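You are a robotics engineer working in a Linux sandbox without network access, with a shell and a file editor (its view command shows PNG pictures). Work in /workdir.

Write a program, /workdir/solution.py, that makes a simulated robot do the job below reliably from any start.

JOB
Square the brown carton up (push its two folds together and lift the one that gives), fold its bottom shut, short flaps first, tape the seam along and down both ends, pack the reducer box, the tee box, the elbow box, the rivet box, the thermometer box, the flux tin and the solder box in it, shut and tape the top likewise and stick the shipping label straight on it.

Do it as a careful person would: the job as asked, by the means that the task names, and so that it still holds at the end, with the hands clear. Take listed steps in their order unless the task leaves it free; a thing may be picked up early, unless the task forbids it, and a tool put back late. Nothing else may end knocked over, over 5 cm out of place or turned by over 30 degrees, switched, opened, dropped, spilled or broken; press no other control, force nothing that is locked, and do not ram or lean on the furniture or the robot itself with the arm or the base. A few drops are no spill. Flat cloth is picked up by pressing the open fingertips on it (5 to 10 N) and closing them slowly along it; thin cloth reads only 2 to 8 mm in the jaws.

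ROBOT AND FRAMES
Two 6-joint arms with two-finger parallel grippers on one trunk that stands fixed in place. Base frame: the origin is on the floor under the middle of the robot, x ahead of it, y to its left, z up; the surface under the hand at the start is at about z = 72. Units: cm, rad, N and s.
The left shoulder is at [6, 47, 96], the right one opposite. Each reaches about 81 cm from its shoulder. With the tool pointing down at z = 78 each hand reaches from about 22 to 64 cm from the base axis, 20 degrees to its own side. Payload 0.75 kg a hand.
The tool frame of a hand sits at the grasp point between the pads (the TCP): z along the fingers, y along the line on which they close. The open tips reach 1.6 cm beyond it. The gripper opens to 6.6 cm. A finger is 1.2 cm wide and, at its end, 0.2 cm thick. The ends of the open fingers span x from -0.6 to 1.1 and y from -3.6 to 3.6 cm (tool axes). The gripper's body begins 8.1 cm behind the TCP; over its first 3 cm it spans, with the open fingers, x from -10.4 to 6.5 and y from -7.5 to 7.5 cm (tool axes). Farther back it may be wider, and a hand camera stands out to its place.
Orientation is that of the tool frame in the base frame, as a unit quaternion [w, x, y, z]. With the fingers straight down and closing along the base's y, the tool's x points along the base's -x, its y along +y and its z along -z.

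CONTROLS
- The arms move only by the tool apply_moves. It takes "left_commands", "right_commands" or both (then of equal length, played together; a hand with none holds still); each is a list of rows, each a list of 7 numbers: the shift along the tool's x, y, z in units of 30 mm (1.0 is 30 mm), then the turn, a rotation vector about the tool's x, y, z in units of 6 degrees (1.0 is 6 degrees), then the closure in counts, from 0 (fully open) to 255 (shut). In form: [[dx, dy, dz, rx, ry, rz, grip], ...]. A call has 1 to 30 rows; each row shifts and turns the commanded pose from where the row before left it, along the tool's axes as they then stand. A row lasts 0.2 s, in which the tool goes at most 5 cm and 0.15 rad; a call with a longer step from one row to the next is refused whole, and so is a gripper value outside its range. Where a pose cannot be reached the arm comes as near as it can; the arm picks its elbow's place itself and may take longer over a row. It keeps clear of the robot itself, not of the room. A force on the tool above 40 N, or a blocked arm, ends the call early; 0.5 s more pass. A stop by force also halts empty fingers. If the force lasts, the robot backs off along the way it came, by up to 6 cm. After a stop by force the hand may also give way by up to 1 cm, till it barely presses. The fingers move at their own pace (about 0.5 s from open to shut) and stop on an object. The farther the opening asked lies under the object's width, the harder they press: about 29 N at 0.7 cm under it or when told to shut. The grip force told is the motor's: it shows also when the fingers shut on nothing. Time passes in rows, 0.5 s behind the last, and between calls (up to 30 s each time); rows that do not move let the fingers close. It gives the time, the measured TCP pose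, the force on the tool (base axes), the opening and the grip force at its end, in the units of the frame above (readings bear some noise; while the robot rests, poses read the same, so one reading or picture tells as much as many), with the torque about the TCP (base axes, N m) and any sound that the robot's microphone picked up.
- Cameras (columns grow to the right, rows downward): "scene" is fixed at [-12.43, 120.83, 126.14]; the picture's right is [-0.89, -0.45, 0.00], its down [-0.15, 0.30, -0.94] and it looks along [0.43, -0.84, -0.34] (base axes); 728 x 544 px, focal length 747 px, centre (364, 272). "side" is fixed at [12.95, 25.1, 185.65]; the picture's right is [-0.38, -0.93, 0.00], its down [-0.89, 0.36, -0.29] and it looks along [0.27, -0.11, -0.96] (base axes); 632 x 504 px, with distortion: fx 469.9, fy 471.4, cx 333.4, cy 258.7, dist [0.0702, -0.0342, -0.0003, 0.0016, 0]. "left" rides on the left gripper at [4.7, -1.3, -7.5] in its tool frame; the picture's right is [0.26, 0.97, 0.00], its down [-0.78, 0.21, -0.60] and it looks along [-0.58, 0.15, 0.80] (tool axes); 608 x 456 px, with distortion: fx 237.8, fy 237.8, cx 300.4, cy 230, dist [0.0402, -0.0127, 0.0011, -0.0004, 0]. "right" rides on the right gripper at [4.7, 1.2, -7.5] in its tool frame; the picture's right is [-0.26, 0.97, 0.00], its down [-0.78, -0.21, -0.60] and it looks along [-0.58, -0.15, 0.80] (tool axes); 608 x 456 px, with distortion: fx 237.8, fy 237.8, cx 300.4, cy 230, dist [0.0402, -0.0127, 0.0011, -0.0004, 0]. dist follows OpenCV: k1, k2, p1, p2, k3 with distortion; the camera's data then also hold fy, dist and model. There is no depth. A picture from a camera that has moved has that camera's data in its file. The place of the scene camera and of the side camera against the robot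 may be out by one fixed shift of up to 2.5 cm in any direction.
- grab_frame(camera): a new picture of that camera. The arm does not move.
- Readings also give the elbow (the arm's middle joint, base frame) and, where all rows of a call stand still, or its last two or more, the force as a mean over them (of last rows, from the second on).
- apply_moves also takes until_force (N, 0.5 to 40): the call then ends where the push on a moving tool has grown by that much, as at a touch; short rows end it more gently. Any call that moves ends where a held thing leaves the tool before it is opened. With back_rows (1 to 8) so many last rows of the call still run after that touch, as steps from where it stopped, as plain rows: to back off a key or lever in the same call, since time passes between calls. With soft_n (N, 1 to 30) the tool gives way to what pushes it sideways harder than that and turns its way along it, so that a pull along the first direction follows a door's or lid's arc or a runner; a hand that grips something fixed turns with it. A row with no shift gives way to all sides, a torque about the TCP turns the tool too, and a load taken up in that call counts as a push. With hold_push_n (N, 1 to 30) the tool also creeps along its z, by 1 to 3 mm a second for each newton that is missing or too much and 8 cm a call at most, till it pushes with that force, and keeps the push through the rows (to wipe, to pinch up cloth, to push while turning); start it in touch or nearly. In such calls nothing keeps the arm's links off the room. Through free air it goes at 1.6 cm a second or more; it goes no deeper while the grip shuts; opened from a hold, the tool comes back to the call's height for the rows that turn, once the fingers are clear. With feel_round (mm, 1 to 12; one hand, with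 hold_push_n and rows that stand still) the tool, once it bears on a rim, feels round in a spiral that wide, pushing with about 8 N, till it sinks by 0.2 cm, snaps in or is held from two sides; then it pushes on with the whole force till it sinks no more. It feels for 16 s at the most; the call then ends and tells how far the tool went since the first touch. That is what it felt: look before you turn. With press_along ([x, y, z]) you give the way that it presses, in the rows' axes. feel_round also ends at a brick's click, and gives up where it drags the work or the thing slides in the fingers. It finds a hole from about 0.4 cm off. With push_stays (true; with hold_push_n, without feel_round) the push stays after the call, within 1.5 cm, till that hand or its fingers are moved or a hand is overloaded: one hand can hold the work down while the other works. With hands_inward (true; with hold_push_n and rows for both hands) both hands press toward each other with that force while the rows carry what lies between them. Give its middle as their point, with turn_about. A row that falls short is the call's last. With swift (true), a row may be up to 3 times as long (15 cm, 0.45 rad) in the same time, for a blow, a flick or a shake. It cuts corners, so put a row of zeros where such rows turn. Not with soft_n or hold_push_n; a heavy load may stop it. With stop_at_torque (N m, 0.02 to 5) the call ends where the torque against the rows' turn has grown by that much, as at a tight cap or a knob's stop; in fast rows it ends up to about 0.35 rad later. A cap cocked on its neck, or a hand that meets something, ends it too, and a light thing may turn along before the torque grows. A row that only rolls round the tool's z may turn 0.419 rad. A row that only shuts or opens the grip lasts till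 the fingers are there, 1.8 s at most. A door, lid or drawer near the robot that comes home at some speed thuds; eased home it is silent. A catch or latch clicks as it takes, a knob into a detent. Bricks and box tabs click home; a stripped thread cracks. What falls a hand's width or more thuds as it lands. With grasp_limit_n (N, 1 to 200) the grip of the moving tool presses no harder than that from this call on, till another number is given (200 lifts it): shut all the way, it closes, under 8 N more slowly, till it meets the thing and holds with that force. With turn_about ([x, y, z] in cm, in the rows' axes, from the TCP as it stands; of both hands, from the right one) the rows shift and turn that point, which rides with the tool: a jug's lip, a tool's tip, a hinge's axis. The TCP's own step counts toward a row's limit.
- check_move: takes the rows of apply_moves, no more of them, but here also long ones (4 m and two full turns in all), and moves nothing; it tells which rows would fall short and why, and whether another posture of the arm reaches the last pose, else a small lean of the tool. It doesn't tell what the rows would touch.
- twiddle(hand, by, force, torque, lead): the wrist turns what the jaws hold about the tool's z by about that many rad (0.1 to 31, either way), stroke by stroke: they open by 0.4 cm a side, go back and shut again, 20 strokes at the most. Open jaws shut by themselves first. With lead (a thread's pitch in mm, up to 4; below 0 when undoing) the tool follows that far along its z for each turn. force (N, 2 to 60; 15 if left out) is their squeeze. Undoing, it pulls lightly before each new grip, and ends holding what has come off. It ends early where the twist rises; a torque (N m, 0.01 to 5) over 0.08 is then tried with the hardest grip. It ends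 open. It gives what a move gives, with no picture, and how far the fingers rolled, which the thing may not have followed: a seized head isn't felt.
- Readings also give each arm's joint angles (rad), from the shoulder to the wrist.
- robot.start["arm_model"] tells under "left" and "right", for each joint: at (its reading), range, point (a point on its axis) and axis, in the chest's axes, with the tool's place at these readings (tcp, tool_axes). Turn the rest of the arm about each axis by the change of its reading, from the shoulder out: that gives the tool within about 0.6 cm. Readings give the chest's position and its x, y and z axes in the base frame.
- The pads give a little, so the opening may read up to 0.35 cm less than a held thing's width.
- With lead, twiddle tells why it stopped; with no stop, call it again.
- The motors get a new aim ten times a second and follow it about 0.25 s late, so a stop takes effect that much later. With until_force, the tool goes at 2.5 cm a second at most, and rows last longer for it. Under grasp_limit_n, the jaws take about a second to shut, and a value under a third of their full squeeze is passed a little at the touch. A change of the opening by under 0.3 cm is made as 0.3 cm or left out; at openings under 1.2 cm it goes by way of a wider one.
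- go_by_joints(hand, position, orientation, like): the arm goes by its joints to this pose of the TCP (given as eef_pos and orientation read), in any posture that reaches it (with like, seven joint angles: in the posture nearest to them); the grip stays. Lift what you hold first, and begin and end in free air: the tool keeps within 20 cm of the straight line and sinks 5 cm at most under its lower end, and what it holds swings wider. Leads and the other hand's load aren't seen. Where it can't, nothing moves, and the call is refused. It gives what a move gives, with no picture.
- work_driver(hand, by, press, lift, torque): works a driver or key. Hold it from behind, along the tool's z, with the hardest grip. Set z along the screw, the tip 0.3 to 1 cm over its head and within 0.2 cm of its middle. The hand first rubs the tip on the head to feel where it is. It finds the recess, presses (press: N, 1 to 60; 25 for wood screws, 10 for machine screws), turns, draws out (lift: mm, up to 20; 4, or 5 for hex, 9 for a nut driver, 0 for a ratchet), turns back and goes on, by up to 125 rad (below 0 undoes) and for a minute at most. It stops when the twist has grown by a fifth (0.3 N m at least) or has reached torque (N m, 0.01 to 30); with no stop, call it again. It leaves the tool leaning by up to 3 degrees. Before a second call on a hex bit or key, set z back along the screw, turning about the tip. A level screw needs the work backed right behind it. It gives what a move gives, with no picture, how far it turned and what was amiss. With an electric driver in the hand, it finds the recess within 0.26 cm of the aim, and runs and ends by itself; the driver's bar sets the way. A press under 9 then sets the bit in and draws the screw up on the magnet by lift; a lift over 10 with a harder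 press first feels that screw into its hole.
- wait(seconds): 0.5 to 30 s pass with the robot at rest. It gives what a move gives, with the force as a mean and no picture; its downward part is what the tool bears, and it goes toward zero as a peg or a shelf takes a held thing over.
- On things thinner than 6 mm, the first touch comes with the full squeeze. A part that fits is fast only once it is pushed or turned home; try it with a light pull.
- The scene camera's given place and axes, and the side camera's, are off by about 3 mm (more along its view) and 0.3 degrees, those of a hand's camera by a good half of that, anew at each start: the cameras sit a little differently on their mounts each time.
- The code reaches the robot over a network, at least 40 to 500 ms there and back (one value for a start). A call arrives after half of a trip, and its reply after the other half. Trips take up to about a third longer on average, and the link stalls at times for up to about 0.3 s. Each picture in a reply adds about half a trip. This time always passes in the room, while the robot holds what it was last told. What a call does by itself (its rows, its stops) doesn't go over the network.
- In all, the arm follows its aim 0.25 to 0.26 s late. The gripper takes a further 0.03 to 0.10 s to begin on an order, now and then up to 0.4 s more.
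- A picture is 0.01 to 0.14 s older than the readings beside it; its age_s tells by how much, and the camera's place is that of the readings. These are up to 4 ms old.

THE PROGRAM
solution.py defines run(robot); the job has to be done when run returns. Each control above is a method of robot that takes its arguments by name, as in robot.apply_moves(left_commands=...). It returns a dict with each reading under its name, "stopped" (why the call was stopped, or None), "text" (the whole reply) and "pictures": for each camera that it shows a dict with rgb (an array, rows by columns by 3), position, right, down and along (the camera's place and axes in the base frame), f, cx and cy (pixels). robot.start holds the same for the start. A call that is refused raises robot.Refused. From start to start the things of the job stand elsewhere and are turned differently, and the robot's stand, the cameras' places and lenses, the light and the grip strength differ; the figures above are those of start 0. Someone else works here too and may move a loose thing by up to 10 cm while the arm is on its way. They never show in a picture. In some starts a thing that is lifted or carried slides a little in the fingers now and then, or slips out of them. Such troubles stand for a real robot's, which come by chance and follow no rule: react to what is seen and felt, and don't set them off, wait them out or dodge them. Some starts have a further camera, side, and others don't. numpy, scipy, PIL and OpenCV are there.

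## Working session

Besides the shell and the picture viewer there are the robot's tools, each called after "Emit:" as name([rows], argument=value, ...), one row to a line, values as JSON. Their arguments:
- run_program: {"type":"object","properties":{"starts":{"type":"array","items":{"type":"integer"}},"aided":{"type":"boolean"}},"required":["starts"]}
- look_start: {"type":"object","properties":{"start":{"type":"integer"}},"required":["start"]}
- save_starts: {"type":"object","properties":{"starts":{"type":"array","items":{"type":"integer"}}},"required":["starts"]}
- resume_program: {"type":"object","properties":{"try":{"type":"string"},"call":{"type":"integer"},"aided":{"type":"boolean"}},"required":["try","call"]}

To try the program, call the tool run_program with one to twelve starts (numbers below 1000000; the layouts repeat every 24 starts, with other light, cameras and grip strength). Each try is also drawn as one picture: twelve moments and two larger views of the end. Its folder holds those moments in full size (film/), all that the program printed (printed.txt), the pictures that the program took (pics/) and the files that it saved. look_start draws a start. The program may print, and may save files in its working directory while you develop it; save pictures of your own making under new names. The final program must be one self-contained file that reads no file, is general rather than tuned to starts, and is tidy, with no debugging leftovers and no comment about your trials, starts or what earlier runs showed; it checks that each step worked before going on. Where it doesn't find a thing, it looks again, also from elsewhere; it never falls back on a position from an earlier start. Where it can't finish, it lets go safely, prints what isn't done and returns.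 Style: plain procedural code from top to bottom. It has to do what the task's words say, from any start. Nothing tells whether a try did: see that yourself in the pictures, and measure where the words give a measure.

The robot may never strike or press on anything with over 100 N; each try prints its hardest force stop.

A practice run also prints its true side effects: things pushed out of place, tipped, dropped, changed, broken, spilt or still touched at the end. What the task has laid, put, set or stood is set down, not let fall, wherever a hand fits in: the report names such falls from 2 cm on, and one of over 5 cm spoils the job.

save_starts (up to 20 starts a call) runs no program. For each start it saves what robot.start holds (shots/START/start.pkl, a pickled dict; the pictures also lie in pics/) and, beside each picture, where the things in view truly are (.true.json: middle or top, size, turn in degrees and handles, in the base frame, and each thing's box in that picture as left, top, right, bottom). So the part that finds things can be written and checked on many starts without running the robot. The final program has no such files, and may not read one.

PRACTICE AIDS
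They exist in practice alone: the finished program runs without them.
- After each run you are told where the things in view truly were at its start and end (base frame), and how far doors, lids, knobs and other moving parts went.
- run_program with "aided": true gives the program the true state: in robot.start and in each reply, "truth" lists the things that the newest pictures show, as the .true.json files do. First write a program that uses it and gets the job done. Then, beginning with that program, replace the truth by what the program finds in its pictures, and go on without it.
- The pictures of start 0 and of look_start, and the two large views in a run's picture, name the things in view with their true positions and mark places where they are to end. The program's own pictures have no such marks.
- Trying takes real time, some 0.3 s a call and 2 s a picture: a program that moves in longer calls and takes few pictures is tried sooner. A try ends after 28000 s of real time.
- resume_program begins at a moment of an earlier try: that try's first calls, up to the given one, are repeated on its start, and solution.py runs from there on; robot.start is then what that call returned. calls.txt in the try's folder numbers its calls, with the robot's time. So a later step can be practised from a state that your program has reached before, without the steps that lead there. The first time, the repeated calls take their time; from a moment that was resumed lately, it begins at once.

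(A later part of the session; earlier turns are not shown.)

```bash
cd /workdir; cat dev/lib1.py
```

```text
import numpy as np, cv2, time, pickle
from scipy.spatial.transform import Rotation as Rot
np.set_printoptions(precision=2, suppress=True, linewidth=160)
def A(*a): return np.array(a,float)
def q2R(q): return Rot.from_quat([q[1],q[2],q[3],q[0]]).as_matrix()
def R2q(R):
    q=Rot.from_matrix(R).as_quat(); return [float(q[3]),float(q[0]),float(q[1]),float(q[2])]
def rot(ax,deg): return Rot.from_euler(ax,deg,degrees=True).as_matrix()
def rv(v): return Rot.from_rotvec(v).as_matrix()
def logR(R): return Rot.from_matrix(R).as_rotvec()
def unit(v): v=np.array(v,float); return v/np.linalg.norm(v)
def frame(z,y):
    z=unit(z); y=np.array(y,float); y=unit(y-z*(y@z)); return np.column_stack([np.cross(y,z),y,z])
DOWN=np.diag([-1.,1,-1])
SH={'left':A(6,47,96),'right':A(6,-47,96)}
L1=np.hypot(30,5.955); A1=np.arctan2(5.955,30); L2=30.0; L3=19.97
LO=A(-3.054,-1.815,0.035,-3.054,-1.8326,-3.054); HI=A(3.054,1.2217,3.1067,3.054,2.199,3.054)
GIVE=np.radians(A(.78,.2,.17,2,.33,2.5))
def Rz(a): c,s=np.cos(a),np.sin(a); return np.array([[c,-s,0],[s,c,0],[0,0,1]])
def Ry(a): c,s=np.cos(a),np.sin(a); return np.array([[c,0,s],[0,1,0],[-s,0,c]])
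def fk(h,q,full=False):
    s=1 if h=='right' else -1
    B=Rz(s*q[0]); e=SH[h]+B@Ry(q[1]+A1)@A(0,0,L1)
    F=B@Ry(q[1]+q[2]); w=e+F@A(0,0,L2)
    R=F@Rz(s*q[3])@Ry(q[4])@Rz(s*q[5])
    return (w+R@A(0,0,L3),R,e,w) if full else (w+R@A(0,0,L3),R)
def ik(h,p,R,near=None):
    s=1 if h=='right' else -1
    w=p-L3*R[:,2]-SH[h]; d=np.linalg.norm(w)
    if d>L1+L2-1e-6: return None
    az=np.arctan2(w[1],w[0]); ph=np.arctan2(np.hypot(w[0],w[1]),w[2])
    a=ph-np.arccos((L1*L1+d*d-L2*L2)/(2*L1*d)); b=ph+np.arccos((L2*L2+d*d-L1*L1)/(2*L2*d))
    M=(Rz(az)@Ry(b)).T@R
    out=[]
    for sg in (1,-1):
        q5=sg*np.arccos(np.clip(M[2,2],-1,1)); q4=np.arctan2(sg*M[1,2],sg*M[0,2]); q6=np.arctan2(sg*M[2,1],-sg*M[2,0])
        out.append(A(s*az,a-A1,b-a+A1,s*q4,q5,s*q6))
    if near is None: return out[0]
    return min(out,key=lambda q:np.abs(q-near).sum())
def q6(r,h): return np.delete(np.array(r[h+'_joint angles']),2)
class S: pass
OFFS={8:([-1.2,-.76,.7,4.08,-1.45,2.02],[-.99,-.53,.65,4.11,-1.88,-.7]),11:([-.6,.75,-1.27,1.24,2.47,2.47],[.33,.35,.75,.27,-2.7,-.17])}
def init(robot,start=None):
    S.robot=robot; S.r=robot.start; S.cmd={}; S.q={}; S.grip={}; S.log=[]; S.obst={}; S.push={}; S.rec=[]; S.n=0; S.T={}; S.pics={}; S.fresh=[]; S.sent={}; S.sgn={h:np.zeros(6) for h in SH}; S.bias={h:np.zeros(6) for h in SH}
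    S.off={h:np.radians(OFFS[start][i]) if start is not None else np.zeros(6) for i,h in enumerate(SH)}
    for h in SH:
        sync(h); S.grip[h]=0 if S.r[h+'_opening']>6.4 else (255 if S.r[h+'_grasp_force']>5 or S.r[h+'_opening']<0.1 else gcount(S.r[h+'_opening']))
    upd(robot.start)
def gcount(w): return float(np.clip(255*(1-w/6.6),0,255))
def upd(g):
    for t in g.get('truth') or []: S.T[t['name'].replace('brown carton ','')]=t
def meas(h): return fk(h,q6(S.r,h)+S.off[h])
def sync(h): S.push[h]=np.zeros(6); S.cmd[h]=meas(h); S.q[h]=q6(S.r,h)+S.off[h]; S.sent[h]=fk(h,q6(S.r,h))
def lead(h,q,sgn):
    T=4.4*np.hypot(*(fk(h,q,True)[3]-SH[h])[:2])/42
    return np.radians(A(.12,.15+.09*T,.47,.2,.25,.12)*sgn-A(0,.1*T,0,0,0,0))
def force(h): return np.array(S.r[h+'_wrist_force'])
def note(*a):
    with open('log.txt','a') as f: print(*a,file=f)
def show(tag,*hs):
    s=f"[{S.n} {S.r['clock']:.0f}] {tag}"
    for h in hs:
        p,R=meas(h); s+=f" {h[0]} p{p.round(1)} d{(p-S.cmd[h][0]).round(1)} a{np.degrees(np.linalg.norm(logR(R@S.cmd[h][1].T))):.0f} F{force(h).round(0)} o{S.r[h+'_opening']:.1f} q{q6(S.r,h).round(1)}"
    if S.r['stopped']: s+=' STOP '+S.r['stopped'][11:80]
    if 'short' in S.r['text']: s+=' SHORT '+[l for l in S.r['text'].split('\n') if 'short' in l][0][55:170]
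    for l in S.r['text'].split('\n'):
        if 'sound' in l or 'heard' in l: s+=' '+l
    note(' '.join(s.split()).replace('[ ','['))
def solve(h,p,R,near):
    for k in range(40):
        q=ik(h,p,R,near)
        if q is not None: break
        p=p+0.3*unit(SH[h]-(p-L3*R[:,2]))
    if k: note('   beyond reach',h,p.round(1),k*0.3)
    alt=q.copy(); alt[3]+=np.pi; alt[4]*=-1; alt[5]+=np.pi
    for c in (q,alt):
        for j in (3,5): c[j]+=2*np.pi*np.round((near[j]-c[j])/(2*np.pi))
    q=min(q,alt,key=lambda c:np.abs(c-near).sum())
    if (q-S.off[h]<LO).any() or (q-S.off[h]>HI).any(): note('   limit',h,q)
    return q
def play(tr,tag='',free=False,**kw):
    """tr: hand -> list of (q,grip), one per row; q true joint angles"""
    n=max(len(v) for v in tr.values())
    for h,v in tr.items():
        w=min((clear(h,*fk(h,q),6.6*(1-g/255))+(i,) for i,(q,g,f) in enumerate(v)))
        if w[0]<0.3: note(f'   CLEAR {h} {w[0]:.1f} {w[1]} row {w[2]}')
        if getattr(S,'P',None) is not None:
            w=min(bclear(h,*fk(h,q),S.P)+(i,) for i,(q,g,f) in enumerate(v))
            if w[0]<0.4: note(f'   BOXCLEAR {tag} {h} {w}')
    w=min(hclear(*[fk(h,tr[h][min(i,len(tr[h])-1)][0] if h in tr else S.q[h]) for h in SH])+(i,) for i in range(n))
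    if w[0]<1: note(f'   HANDCLEAR {tag} {w}')
    for i0 in range(0,n,30):
        args={}; sent={}
        for h,v in tr.items():
            v=(v+[v[-1]]*n)[:n][i0:i0+30]; sent[h]=[S.sent[h]]; rows=[]
            for q,g,f in v:
                S.sgn[h]=np.clip(S.sgn[h]+(q-S.q[h])/0.002,-1,1); S.q[h]=q; S.grip[h]=g
                p0,R0=sent[h][-1]; S.push[h]=f; p,R=fk(h,np.clip(q-S.off[h]-S.bias[h]+lead(h,q,S.sgn[h])+(GIVE*(jac(h,q).T@f) if f.any() else 0),LO+0.004,HI-0.004))
                d=R0.T@(p-p0); w=logR(R0.T@R); d*=min(1,4.95/(np.linalg.norm(d)+1e-9)); w*=min(1,0.149/(np.linalg.norm(w)+1e-9))
                rows.append([*map(float,d/3),*map(float,np.degrees(w)/6),float(g)]); sent[h].append((p0+R0@d,R0@rv(w)))
            args[h+'_commands']=rows; S.sent[h]=sent[h][-1]; S.cmd[h]=fk(h,S.q[h])
        S.r=S.robot.apply_moves(**args,**kw); S.n+=1
        why=S.r['stopped'] or ''
        if not why:
            for h in tr: S.rec.append((h,ik(h,*S.sent[h],q6(S.r,h)),q6(S.r,h),force(h),np.array(S.r[h+'_wrist_torque'])))
        for h in tr:
            if why or h+' hand out of reach' in S.r['text']: sync(h)
            if "row's line" in why:
                k=min(int(why.split('row ')[1].split()[0]),len(sent[h])-1); (a,_),(b,R)=sent[h][k-1],sent[h][k]
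                if np.linalg.norm(b-a)>1e-3: u=unit(b-a); S.sent[h]=(a+u*((S.sent[h][0]-a)@u),R)
        show(tag,*tr)
        if 'SHORT' in open('log.txt').read().split('\n')[-2]:
            for h in tr: sync(h)
        if why: return False
    if free:
        for h in tr: S.bias[h]+=0.6*np.clip(q6(S.r,h)+S.off[h]-S.q[h],-0.02,0.02)*A(1,1,1,0.3,1,0.3)
    return True
def go(tag='',step=4.0,ang=0.125,n=None,hold=0,kw={},joint=False,free=False,**way):
    """way: hand -> list of (p,R[,grip]) waypoints (same count for both hands)"""
    tr={h:[] for h in way}; cur={h:(*S.cmd[h],S.grip[h],S.push[h]) for h in way}; qc={h:S.q[h] for h in way}
    way={h:(v if isinstance(v,list) else [v]) for h,v in way.items()}
    for k in range(max(len(v) for v in way.values())):
        nx={}
        for h,v in way.items():
            w=v[min(k,len(v)-1)]
            nx[h]=(cur[h][0] if w[0] is None else np.array(w[0],float),cur[h][1] if len(w)<2 or w[1] is None else w[1],w[2] if len(w)>2 and w[2] is not None else cur[h][2],np.r_[w[3],np.zeros(6)][:6] if len(w)>3 else np.zeros(6))
        if joint:
            qt={h:(joint[h] if isinstance(joint,dict) and h in joint else ik(h,*nx[h][:2],qc[h]*A(1,1,1,0.5,3,0.5))) for h in way}; m=1
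            for h in way:
                if qt[h][4]*qc[h][4]<0: hop(h,qt[h]); qc[h]=qt[h]
            for h in way:
                F=[fk(h,qc[h]+(qt[h]-qc[h])*s) for s in np.linspace(0,1,21)]
                m=max(m,*[int(np.ceil(20*max(np.linalg.norm(b[0]-a[0])/step,np.linalg.norm(logR(a[1].T@b[1]))/ang))) for a,b in zip(F,F[1:])],int(np.abs(qt[h]-qc[h]).max()/0.16))
            for h in way:
                tr[h]+=[(qc[h]+(qt[h]-qc[h])*i/m,nx[h][2],nx[h][3]) for i in range(1,m+1)]; qc[h]=qt[h]
        else:
            m=n or max(1,*[int(np.ceil(max(np.linalg.norm(nx[h][3]-cur[h][3])/3,np.linalg.norm(nx[h][0]-cur[h][0])/step,np.linalg.norm(logR(cur[h][1].T@nx[h][1]))/ang))) for h in way])
            for h in way:
                d=logR(cur[h][1].T@nx[h][1])
                for i in range(1,m+1):
                    qc[h]=solve(h,cur[h][0]+(nx[h][0]-cur[h][0])*i/m,cur[h][1]@rv(d*i/m),qc[h]); tr[h].append((qc[h],nx[h][2],cur[h][3]+(nx[h][3]-cur[h][3])*i/m))
        cur=nx
    for h in tr: tr[h]+=[tr[h][-1]]*hold
    return play(tr,tag,free,**kw)
def settle(*hs,tol=0.2):
    for it in range(2):
        bad=[h for h in hs if np.linalg.norm(meas(h)[0]-S.cmd[h][0])>tol]
        if not bad: break
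        for h in bad:
            e=S.q[h]-q6(S.r,h)-S.off[h]; S.sgn[h]=np.where(np.abs(e)>0.002,np.sign(e),S.sgn[h])
        play({h:[(S.q[h],S.grip[h],S.push[h])]*2 for h in bad},'settle',True)
def snap(*cams):
    for c in cams:
        g=S.robot.grab_frame(camera=c); S.n+=1; upd(g); S.pics[c]=g['pictures'][c]; S.fresh=[t['name'].replace('brown carton ','') for t in g.get('truth') or []]
    return S.pics[cams[-1]]
def state():
    s=''
    for k in S.fresh:
        t=S.T[k]
        if 'now' in t: s+=f" {k.replace(' flap','').replace('bottom','b').replace('top','t')}={t['now']:.0f}"
        if k in('brown carton','red tape gun'): s+=f" {k}:{t['centre']} y{t['yaw']} t{t.get('tilt')} {t['size']}"
    note('   truth',s)
def hand(az,tilt,roll=0):
    """tool leaning by tilt from straight down toward azimuth az; roll 0: camera mount on the leading side"""
    return rot('z',az)@rot('y',-tilt)@DOWN@rot('z',roll)
def tip(p,R): return np.array(p,float)-1.6*R[:,2]
Z=A(0,0,1)
def keep(*cams):
    snap(*cams)
    S.log.append(dict(n=S.n,r={k:v for k,v in S.r.items() if k not in('pictures','truth')},cmd=dict(S.cmd),pics={c:S.pics[c] for c in cams},T={k:S.T[k] for k in S.fresh}))
def dump(): pickle.dump(S.log,open('keep.pkl','wb')); pickle.dump(S.rec,open('rec.pkl','wb'))

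def ck(name):
    note('CHECKPOINT',name,'call',S.n)
    pickle.dump({k:v for k,v in vars(S).items() if k[0]!='_' and k not in('robot','r','log','pics','rec')},open(f'ck_{name}.pkl','wb'))
def resume(robot,run,name):
    init(robot)
    for k,v in pickle.load(open(f'/workdir/runs/{run}/ck_{name}.pkl','rb')).items(): setattr(S,k,v)
    S.push={h:np.r_[f,np.zeros(6)][:6] for h,f in S.push.items()}
def jac(h,q):
    p,R=fk(h,q); J=np.zeros((6,6))
    for j in range(6):
        p2,R2=fk(h,q+1e-5*np.eye(6)[j]); J[:3,j]=(p2-p)/1e-3; J[3:,j]=logR(R2@R.T)/1e-5
    return J

def grid(*ax): return np.stack(np.meshgrid(*ax,indexing='ij'),-1).reshape(-1,3)
def handpts(h,w):
    P=[(a*(0.6+0.36*min(s,6)),b*(w/2+c*(0.2+0.4*min(s,6))),1.6-s) for s in (0,1,2,3,4,5,6,8) for a in(-1,1) for b in(-1,1) for c in(0,1)]
    cy=1.2 if h=='right' else -1.3
    return np.vstack([P,grid([-2.3,2.3],np.linspace(-7.5,7.5,7),[-8.1,-10.5]),grid([-2.5,2.5],[-3,3],[-12,-15,-18,-21]),
        grid([4.4,6.6],[cy-1,cy+1],[-7,-9]),grid([-6,-8.5,-10.8],[-2.2,2.2],[-10.3,-13.5])])
def boxdist(P,b):
    c,R,s=b; d=np.abs((P-c)@R)-np.array(s)/2
    return np.linalg.norm(np.maximum(d,0),axis=1)+np.minimum(d.max(1),0)
def clear(h,p,R,w,obst=None):
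    P=handpts(h,w)@R.T+p
    return min([(P[64:,2].min()-72,'table')]+[(boxdist(P,b).min(),k) for k,b in (obst or S.obst).items()])
ITEMS=['reducer box','tee box','elbow box','rivet box','thermometer box','flux tin','solder box']
def obstacles():
    for k in ITEMS+['order board','tape board']:
        if k in S.T: t=S.T[k]; S.obst[k]=(A(*t['centre']),rot('z',t['yaw']),t['size'])
    if 'red tape gun' in S.T:
        t=S.T['red tape gun']; R=rot('z',t['yaw']); c=A(*t['centre'])
        S.obst['roll']=(c+R@A(1.5,1,0),R,(9.5,10.5,5.8)); S.obst['handle']=(c+R@A(-9.4,-1.8,0),R,(12,3.4,3.4))
    if S.r["right_grasp_force"]>5 and S.r["right_opening"]>1.5: S.obst.pop("roll",0); S.obst.pop("handle",0)
    S.obst["platform"]=(A(-10,0,73),np.eye(3),(54,130,20))
def cart():
    c=S.T['brown carton']; C=A(*c['centre']); C[2]=72; ex=rot('z',c['yaw'])@A(1,0,0)
    return C,ex,np.cross(Z,ex),c['yaw']
def at(p,R,g=None,f=(0,0,0)): return (tip(p,R),R,g,f)
def edge(p,R,g=None,f=(0,0,0)): return (np.array(p,float)-R@A(-0.6,0,1.6),R,g,f)

def branches(h,poses):
    """joint paths of both wrist postures along the poses, each with its margin (rad) to limits and singularity"""
    out=[]; P=[poses[0][:2]]
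    for a,b in zip(poses,poses[1:]):
        d=logR(a[1].T@b[1]); m=int(max(np.linalg.norm(d)/0.15,np.linalg.norm(b[0]-a[0])/3))+1
        P+=[(a[0]+(b[0]-a[0])*i/m,a[1]@rv(d*i/m)) for i in range(1,m+1)]
    q0=ik(h,*P[0])
    if q0 is None: return [(-9,None)]
    for fl in (0,1):
        q=q0.copy()
        if fl: q[3]-=np.pi*np.sign(q[3]); q[4]*=-1; q[5]-=np.pi*np.sign(q[5])
        Q=[q]
        for p,R in P[1:]:
            q=ik(h,p,R,Q[-1])
            if q is None: return [(-9,None)]
            alt=q.copy(); alt[3]+=np.pi; alt[4]*=-1; alt[5]+=np.pi
            for c in (q,alt):
                for j in (3,5): c[j]+=2*np.pi*np.round((Q[-1][j]-c[j])/(2*np.pi))
            Q.append(min(q,alt,key=lambda c:np.abs(c-Q[-1]).sum()))
        Q=np.array(Q); Qr=Q-S.off[h]
        out.append((min((Qr-LO).min(),(HI-Qr).min(),np.abs(Q[:,4]).min()*1.5),Q))
    return sorted(out,key=lambda o:-o[0])

ROLLER=A(14.2,-5.1,0); GRIPAT=A(-5.8,-1.8,-0.8)
def gunpose(p,az,beta):
    """gun frame (origin, axes u v n) with the roller axis at p, travelling toward azimuth az, handle raised by beta"""
    X=rot('z',az)@A(1,0,0); b=np.radians(beta); u=-X*np.cos(b)-Z*np.sin(b); v=-X*np.sin(b)+Z*np.cos(b)
    G=np.column_stack([u,v,np.cross(u,v)]); return np.array(p,float)-G@ROLLER,G
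def inhand(tau=56):
    t=np.radians(tau); u=A(-np.cos(t),0,np.sin(t)); v=A(0,1,0); return np.column_stack([u,v,np.cross(u,v)])
GUNC=A(-4.65,1.6,5.0)
def gunhand(p,az,beta):
    o,G=gunpose(p,az,beta); R=G@inhand().T; return o-R@GUNC,R
def gstate():
    t=S.T['red tape gun']; p,R=meas('right'); note('   gun',{k:v for k,v in t.items() if k in('centre','yaw','tilt')},'in hand',(R.T@(A(*t['centre'])-p)).round(1),(R.T@(A(*t['handles'][0])-p)).round(1),[k for k in S.fresh if 'tape' in k])
def boxpose():
    """centre of the tube and its axes (long, toward the top, toward the back wall)"""
    c=S.T['brown carton']; C=A(*c['centre']); ex=rot('z',c['yaw'])@A(1,0,0); d=A(*S.T['inside']['centre' if 'centre' in S.T['inside'] else 'top'])-C
    d-=ex*(d@ex); n=rv(-ex*np.arctan2(4.4,8.6))@unit(d)
    return C+8.675*n,np.column_stack([ex,np.cross(n,ex),n])
def wallhand(inward,w,gam=50):
    """tool whose fingertips' line lies in a wall; w: the way the fingers point within the wall"""
    g=np.radians(gam); return frame(np.sin(g)*inward+np.cos(g)*w,np.cross(inward,w))
def plan(**paths):
    """paths: hand -> poses; picks the wrist posture with most room and gives its first joint angles"""
    out={}
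    for h,P in paths.items():
        b=branches(h,P); note('   plan',h,[round(x[0],2) for x in b])
        good=[x for x in b if x[0]>min(0.25,b[0][0]-1e-9)]
        out[h]=min(good,key=lambda x:np.abs(x[1][0]-S.q[h]).sum()+3*(x[1][0][4]*S.q[h][4]<0))[1][0]
    return out
def again(robot,start,n):
    init(robot,start); S.n=n; snap('side'); obstacles()
def boxpose():
    """centre of the tube and its axes (long, toward the top, toward the back wall)"""
    c=S.T['brown carton']; C=A(*c['centre']); ex=rot('z',c['yaw'])@A(1,0,0)
    if 'back wall' in S.fresh: O=(C+A(*S.T['back wall']['centre']))/2
    elif 'left wall' in S.fresh: O=A(*S.T['left wall']['centre'])+12.175*ex
    else: O=A(*S.T['right wall']['centre'])-12.175*ex
    d=O-C; n=unit(d-ex*(d@ex))
    return O,np.column_stack([ex,np.cross(n,ex),n])

class Box:
    """O: middle of the upper hinge plane; X along the seam toward the left hand's end; Y toward the back flap"""
    def __init__(b,O,az): b.O=np.array(O,float); b.az=az; b.X=rot('z',az)@A(1,0,0); b.Y=np.cross(b.X,Z)
    def p(b,x,y,z): return b.O+x*b.X+y*b.Y+z*Z
    def pts(b,left=0,right=0,back=0,front=0):
        P=[]
        for s,a,half,off,U,V in((1,left,8.2,12,b.X,b.Y),(-1,right,8.2,12,b.X,b.Y),(1,back,11.7,8.5,b.Y,b.X),(-1,front,11.7,8.5,b.Y,b.X)):
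            t=np.radians(a)
            for v in np.linspace(-half,half,25):
                P+=[b.O+s*U*(off+0.17-r*np.sin(t))+v*V+r*np.cos(t)*Z for r in (0,2,4,6,7,8,8.5)]+[b.O+s*U*(off+0.35)+v*V-d*Z for d in(2,4,6,8,10)]
        return np.array(P)
def seen():
    O,B=boxpose(); az=S.T['brown carton']['yaw']%180
    return Box(O+5.05*Z,az)
def parts(h):
    cy=1.2 if h=='right' else -1.3
    return dict(rail=((-2.5,-7.5,-10.7),(2.5,7.5,-8.1)),cube=((4.2,cy-1.2,-9.4),(6.6,cy+1.2,-6.8)),link=((2.5,cy-1.2,-10.7),(5.5,cy+1.2,-8.5)),mount=((-10.8,-2.4,-13.8),(-2.5,2.4,-10.2)),body=((-2.8,-3,-22),(2.8,3,-10.5)))
def bclear(h,p,R,P):
    Q=(P-p)@R; out=[]
    for k,(lo,hi) in parts(h).items():
        d=np.maximum(A(*lo)-Q,Q-A(*hi)); out.append((round(float((np.linalg.norm(np.maximum(d,0),axis=1)+np.minimum(d.max(1),0)).min()),1),k))
    return min(out)
def hclear(l,r):
    P=np.vstack([grid(*[np.linspace(a,b,5) for a,b in zip(lo,hi)]) for lo,hi in parts('right').values()]+[handpts('right',3)[:64]])@r[1].T+r[0]
    return bclear('left',l[0],l[1],P)
def back(w,d,up=0): return (w[0]-d*w[1][:,2]+up*Z,)+tuple(w[1:3])

def hop(h,q):
    qr=np.clip(q-S.off[h]-S.bias[h],LO+0.004,HI-0.004); p,R=fk(h,qr)
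    S.r=S.robot.go_by_joints(hand=h,position=[float(v) for v in p],orientation=R2q(R),like=[float(v) for v in np.insert(qr,2,0)]); S.n+=1
    S.q[h]=q; S.cmd[h]=fk(h,q); S.sent[h]=(p,R); S.push[h]=np.zeros(6); show('hop',h)
def crease(a,r,m=27,rest=0):
    """force (N) that holds a flap at angle a at r cm from its hinge"""
    top=(rest+4.9)/0.573
    return m/r*np.clip((a-rest)/(top-rest),0,1)*np.interp(a,[90,120],[1,0.6])
DRY=False
def need(ok,msg):
    if not ok and not DRY: note('ABORT',msg); raise SystemExit
def now(k): return S.T[k]['now']
def onflap(b,U,off,a,r,d=0):
    """point on a flap's outer face (hinge at off along U) and the face's normal"""
    t=np.radians(a); N=U*np.cos(t)+Z*np.sin(t)
    return b.O+off*U+r*(Z*np.cos(t)-U*np.sin(t))+(0.35+d)*N,N
def shortflap(b,s,a,r=5.5,d=0,rest=0,y=0):
    p,N=onflap(b,s*b.X,12,a,r,d+0.15)
    return at(p-0.35*Z+y*b.Y,hand(b.az+90+90*s,np.interp(a,[0,60,130],[32,22,10]))@rot('z',-90*(s>0)),255,-N*crease(a,r,27,rest)*(d<=0))
def fork(b,a,phi,w,r=5.5,d=0,y=3.4,rest=0):
    p,N=onflap(b,-b.X,12,a,r,d+0.15); T=rv(np.cross(b.Y,Z)*np.radians(phi))
    return at(p-0.35*Z+(8.5-y)*b.Y+T@b.Y*w/2,T@hand(b.az,15),gcount(w),-N*crease(a,r,27,rest)*(d<=0))
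def takeover(b,a,r=7,d=0):
    p,N=onflap(b,b.Y,8.5,a,r,d+0.35)
    return at(p+6.5*b.X,hand(b.az+180,25)@rot('z',-90),255,-N*crease(a,r,38)*(d<=0))
def pinch(b,z,w,f=0): return at(b.p(-7,-8.67,z),hand(b.az,20),gcount(w),-f*Z)
def backflap(b,a,r,d=0,f=0):
    p,N=onflap(b,b.Y,8.5,a,r,d)
    return edge(p+7.5*b.X-3.4*(rot('z',35)@b.X),hand(b.az+125,35),0,-N*(f+crease(a,r,38,46))*(d<=0))
def frontflap(b,a,r=6.7,d=0,f=0):
    p,N=onflap(b,-b.Y,8.5,a,r,d)
    return edge(p-4*b.X,hand(b.az-80,np.interp(a,[0,90],[35,25])),255,-N*(f+crease(a,r,38))*(d<=0))
def anchor(b,z,d=0,f=0,w=6.6):
    R=hand(b.az+180,15)@rot('z',-90)
    return at(b.p(12.35+d-w/2*np.cos(np.radians(15)),-1.5,z-w/2*np.sin(np.radians(15))),R,gcount(w),-f*Z)

def hinge(b,a,r,w,y=0,f=0,lean=15,x=-7):
    T=rv(np.cross(b.Y,Z)*np.radians(a))
    return at(b.p(x,8.5,0)+T@((0.17-y)*b.Y+r*Z),T@hand(b.az,lean),gcount(w),-f*Z)
def sideanchor(b,z,d=0,f=0,w=6.6,x=1):
    R=hand(b.az+90,15)@rot('z',-90)
    return at(b.p(x,8.85+d-w/2*np.cos(np.radians(15)),z-w/2*np.sin(np.radians(15))),R,gcount(w),-f*Z)
def frontflap(b,a,r=6.7,d=0,f=0,x=0):
    p,N=onflap(b,-b.Y,8.5,a,r,d)
    return edge(p+x*b.X,hand(b.az-90,np.interp(a,[0,90],[35,25])),255,-N*(f+crease(a,r,38))*(d<=0))
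INH=inhand(0).T@rot('z',180)
def grip(o,G,g=255,f=(0,0,0)): return (o+G@GRIPAT,G@INH,g,f)
RIM=np.array([ROLLER+A(1.15*np.cos(t),1.15*np.sin(t),n) for t in np.linspace(0,2*np.pi,16) for n in(-2.9,2.7)])
def rollover(o0,G0,s,beta=40,turn=-15,up=0):
    yaw=np.degrees(np.arctan2(G0[1,0],G0[0,0])); G1=gunpose(Z,yaw+180+turn,beta)[1]
    G=G0@rv(s*logR(G0.T@G1)); c=ROLLER+A(0,0,-2.9); o=o0+G0@c-G@c
    o[2]=o0[2]-2.9-(RIM@G.T)[:,2].min()+up
    return o,G
def bothflaps(b,z,w,f=0,x=7.5,a=35,t=35): return edge(b.p(x,0,z),hand(b.az+90+a,t)if a else hand(b.az+180,t),gcount(w),-f*Z)
def rollover(o0,G0,s,beta=40,turn=-30,up=0):
    G=rot('z',turn*max(0,s-0.12)/0.88)@G0@rot('y',beta*max(0,s-0.12)/0.88)@rot('x',90*s); c=ROLLER+A(0,0,-2.9); o=o0+G0@c-G@c
    o[2]=o0[2]-2.9-(RIM@G.T)[:,2].min()+up
    return o,G
def holdgun():
    if DRY: S.gc=A(5.7,-1.9,-0.5); S.gR=INH.T@rot('y',6); return
    snap('right'); t=S.T['red tape gun']; p,R=meas('right'); c=R.T@(A(*t['centre'])-p); d=R.T@(A(*t['centre'])-A(*t['handles'][0]))
    u=unit(d*A(1,0,1)); v=A(0,-1,0); S.gc=c; S.gR=np.column_stack([u,v,np.cross(u,v)]); note('   gun in hand',c.round(1),d.round(1),'roller',(c+S.gR@ROLLER).round(1))
def roller(b,x,z,beta,f=(0,0),y=0):
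    o,G=gunpose(b.p(x,y,z),b.az,beta); R=G@S.gR.T; p=o-R@S.gc
    F=f[0]*b.X+f[1]*Z
    T=np.cross(b.p(x,y,z)-p,F)
    return (p,R,255,np.r_[F+4*Z,(T+0.6*R[:,2]*(T@R[:,2])+np.cross(o+G@A(1,0,0)-p,4*Z))/100])
def where(b):
    t=S.T['red tape gun']; c=A(*t['centre']); p,R=meas('right'); r=c+R@S.gR@ROLLER-b.O; note('   roller at',A(r@b.X,r@b.Y,r[2]).round(1),[k for k in S.fresh if 'tape' in k])
def standing(B,shut=True):
    return 72-(grid([-12.35,12.35],[-5.75 if shut else -13.55,13.55],[-8.85,8.85])@B.T)[:,2].min()
def tipover(O,B,xy,yaw,c=0,F=10,shut=True):
    """squeezes the end walls and turns the carton a quarter turn away from the robot"""
    k=np.round(B.T@Z); up=k; away=np.cross(up,A(1,0,0)); w=unit(away-up); g=gcount(3)
    RL=wallhand(A(1,0,0),w); RR=wallhand(A(-1,0,0),w)
    def L(O,B,out=0,f=0): return edge(O+B@A(-12.35-out,c,0),B@RL,g,f*B[:,0])
    def R_(O,B,out=0,f=0): return edge(O+B@A(12.35+out,c,0),B@RR,g,-f*B[:,0])
    B1=rot('z',yaw)@np.array([A(1,0,0),away,up]); mid=A(*(O[:2]+xy)/2,O[2]+1.2)
    path=[(O+1.2*Z,B),(mid,B1)]
    for th in range(15,91,15):
        Bt=B1@rot('x',-th); s=th/90; path.append((A(*(mid[:2]*(1-s)+s*A(*xy)),standing(Bt,shut)+1.2),Bt))
    path.append((A(*xy,standing(Bt,shut)-0.1),Bt))
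    q=plan(left=[L(O+8*Z,B,3),L(O,B)]+[L(*p) for p in path],right=[R_(O+8*Z,B,3),R_(O,B)]+[R_(*p) for p in path])
    go('above',joint=q,free=True,left=L(O+8*Z,B,3),right=R_(O+8*Z,B,3))
    go('low',free=True,left=L(O,B,2),right=R_(O,B,2))
    go('in',step=0.7,left=[L(O,B,0.5),L(O,B,0,F)],right=[R_(O,B,0.5),R_(O,B,0,F)])
    for i,j in ((0,5),(5,9)):
        go('carry',step=2,ang=0.1,left=[L(*p,0,F) for p in path[i:j]],right=[R_(*p,0,F) for p in path[i:j]]); snap('scene'); state()
    O,B=path[-1]
    go('out',step=1,left=L(O,B,2.5),right=R_(O,B,2.5)); go('up',left=L(O+9*Z,B,4),right=R_(O+9*Z,B,4)); snap('side'); state()
    return O,B
SLOTS={'reducer box':(-8.1,1),'tee box':(8.2,-1),'elbow box':(8.4,1),'rivet box':(-9.1,-1),'thermometer box':(0.3,1),'flux tin':(-3.6,-1),'solder box':(1.6,-1)}
def packplan(b,c,yaw,size,x,side):
    l,w,h=size; best=None; floor=b.O[2]-9.75; phi=np.radians(20)
    T=rv(np.cross(b.Y,Z)*phi*side)
    for m in(1,-1):
        th=np.interp(m*x,[-9,-4,0,4,9],[-25,-5,12,22,33])
        for turn in((0,90,180,270) if l<5 else (0,180)):
            Rp=hand(yaw+turn,np.clip(th,-22,27)); pp=c+(h/2-1.1)*Z-0.7*Rp[:,2]; inh=Rp.T@(c-pp)
            R=T@hand(b.az+90-90*m,th); cc=b.p(x,side*3.6,0); cc[2]=floor+h/2*np.cos(phi)+w/2*np.sin(phi); p=cc-R@inh
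            g=gcount(min(6.6,w+2))
            down=[(p+dz*Z+dy*side*b.Y+dx*np.sign(x)*b.X*(abs(x)>6),R) for dz,dy,dx in((20.5,-1,-1.5),(15,-0.2,-1.2),(11.5,0.7,-1),(9,0.7,-1),(6.5,-0.4,-1),(4,-0.3,-0.8),(1,0,0),(0,0,0))]
            P=[(pp+9*Z,Rp),(pp,Rp),(pp+21*Z,Rp)]+down
            for mg,Q in branches('left',P):
                if Q is None: continue
                sc=min(mg,0.4)+0.3*min(Q[:,2].min(),1.2)-0.03*np.abs(Q[0]-S.q['left']).sum()-0.3*(Q[0][4]*S.q['left'][4]<0)+0.1*min(2,clear('left',pp,Rp,6.6)[0])+0.2*min(1,bclear('left',p,R,S.P)[0])+0.3*min(1.5,bclear('left',pp,Rp,S.P)[0])
                if best is None or sc>best[0]: best=(sc,Q[0],P,g,(m,turn,round(mg,2),Q[:,2].min().round(2),bclear('left',p,R,S.P)))
    note('   plan',best[4])
    return best[1:4]
SLOTS={'reducer box':(-7.9,1),'tee box':(-8.0,-1),'elbow box':(8.1,1),'rivet box':(7.9,-1),'thermometer box':(0.3,1),'flux tin':(-1.8,-1),'solder box':(3.0,-1)}
SLOTS={'reducer box':(-8.0,1),'tee box':(8.1,-1),'elbow box':(8.2,1),'rivet box':(-8.4,-1),'thermometer box':(0.3,1),'flux tin':(-3.2,-1),'solder box':(1.9,-1)}
def packplan(b,c,yaw,size,x,side):
    l,w,h=size; best=None; floor=b.O[2]-9.75; phi=np.radians(20)
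    for m in(1,-1):
        th=np.interp(m*x,[-8,-4,0,4,8],[-24,-5,12,22,32])
        for turn,tilt in[(a,t) for a in((0,90,180,270) if l<5 else (0,180)) for t in(0,12,-12)]:
            Rp=hand(yaw+turn,np.clip(th,-22,27)); pp=c+(h/2-1.1)*Z-0.7*Rp[:,2]; inh=Rp.T@(c-pp)
            Rp=rv(rot('z',yaw+turn)[:,0]*np.radians(tilt))@Rp; pp=c+(h/2-1.1)*Z-0.7*Rp[:,2]
            g=gcount(min(6.6,w+2)); down=[]
            for dz,s,dx in((21,0.4,3),(14,0.8,2),(10,1,1.5),(4,1,1.2),(1,1,0),(0,1,0)):
                R=rv(np.cross(b.Y,Z)*phi*side*s)@hand(b.az+90-90*m,th*(0.5+0.5*s if th<0 else 1)); cc=b.p(x-dx*np.sign(x)*(abs(x)>6),side*3.8*s,0); cc[2]=floor+h/2*np.cos(phi)+w/2*np.sin(phi)+dz; p=cc-R@inh
                down.append((p,R))
            P=[(pp+9*Z,Rp),(pp,Rp),(pp+21*Z,Rp)]+down
            for mg,Q in branches('left',P):
                if Q is None: continue
                room=bclear('left',pp,Rp,S.P)
                sc=min(mg,0.4)+0.3*min(Q[:,2].min(),1.2)-0.03*np.abs(Q[0]-S.q['left']).sum()-0.3*(Q[0][4]*S.q['left'][4]<0)+0.1*min(2,clear('left',pp,Rp,6.6)[0])+0.2*min(1,bclear('left',p,R,S.P)[0])+0.4*min(1.5,room[0])-0.02*abs(tilt)
                if best is None or sc>best[0]: best=(sc,Q[0],P,g,(m,turn,tilt,round(mg,2),Q[:,2].min().round(2),bclear('left',p,R,S.P),room))
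    note('   plan',best[4])
    return best[1:4]
def inner(b,s,a,r=6.5,d=0):
    t=np.radians(a); N=s*b.Y*np.cos(t)-Z*np.sin(t); p=b.p(0,s*8.5,0)+r*(Z*np.cos(t)+s*b.Y*np.sin(t))-(d+0.6+0.7*max(0,1-a/20))*N
    R=rv(b.Y*np.radians(-25*s*0))@hand(b.az-90*s,0); R=rv(np.cross(-Z,-s*b.X)*np.radians(22))@R
    return at(p,R,255,N*38/7.5*min(1,a/8)*(d<=0))
def gunpts():
    t=np.linspace(0,2*np.pi,12,endpoint=False)
    P=[(3.8+5.35*np.cos(a),0.9+5.35*np.sin(a),n) for a in t for n in(-2.9,2.7)]+[(u,v,n) for u in np.linspace(-15.3,-3,5) for v in(-2.9,-0.7) for n in(-1.7,1.7)]+list(RIM[::3])+[(-4,3,-2.9),(-4,-4,-2.9),(9,-3,2.7)]
    return S.gc+np.array(P)@S.gR.T
def hclear(l,r):
    P=np.vstack([grid(*[np.linspace(a,b,5) for a,b in zip(lo,hi)]) for lo,hi in parts('right').values()]+[handpts('right',3)[:64]]+([gunpts()] if getattr(S,'gun',0) else []))@r[1].T+r[0]
    F=handpts('left',6.6)[:64]@l[1].T+l[0]
    return min(bclear('left',l[0],l[1],P),(round(float(np.linalg.norm(P[:,None]-F[None],axis=2).min()),1),'finger'))
def rollerat(b):
    p,R=meas('right'); r=p+R@(S.gc+S.gR@ROLLER)-b.O; return A(r@b.X,r@b.Y,r[2])
def trace(b,tag,way,loose,step=0.5,hold=0):
    """rolls along the way; loose marks the box axes in which nothing holds the roller, so that its error there is corrected"""
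    c=S.corr; ok=go(tag,step=step,hold=hold,right=[roller(b,x+c[0],z+c[2],be,f,c[1]) for x,z,be,f in way])
    at_=rollerat(b); e=A(way[-1][0],0,way[-1][1])-at_; S.corr=c+0.8*np.clip(e,-1.5,1.5)*A(*loose); note('   roller',at_.round(1),'corr',S.corr.round(1))
    if not ok: sync('left')
    return at_ if ok else None
def trueroller(b):
    if DRY: return
    snap('right'); t=S.T['red tape gun']; c=A(*t['centre']); d=unit(c-A(*t['handles'][0])); p,R=meas('right')
    n=unit(np.cross(d,-R[:,1])); a=np.arctan2(1.8,9.3); w=np.cross(n,d); u=d*np.cos(a)-w*np.sin(a); v=np.cross(n,u)
    r=c+14.2*u-5.1*v-b.O; note('   TRUE roller',A(r@b.X,r@b.Y,r[2]).round(1),'beta',np.degrees(np.arctan2(-u[2],-u@b.X)).round(0))
```

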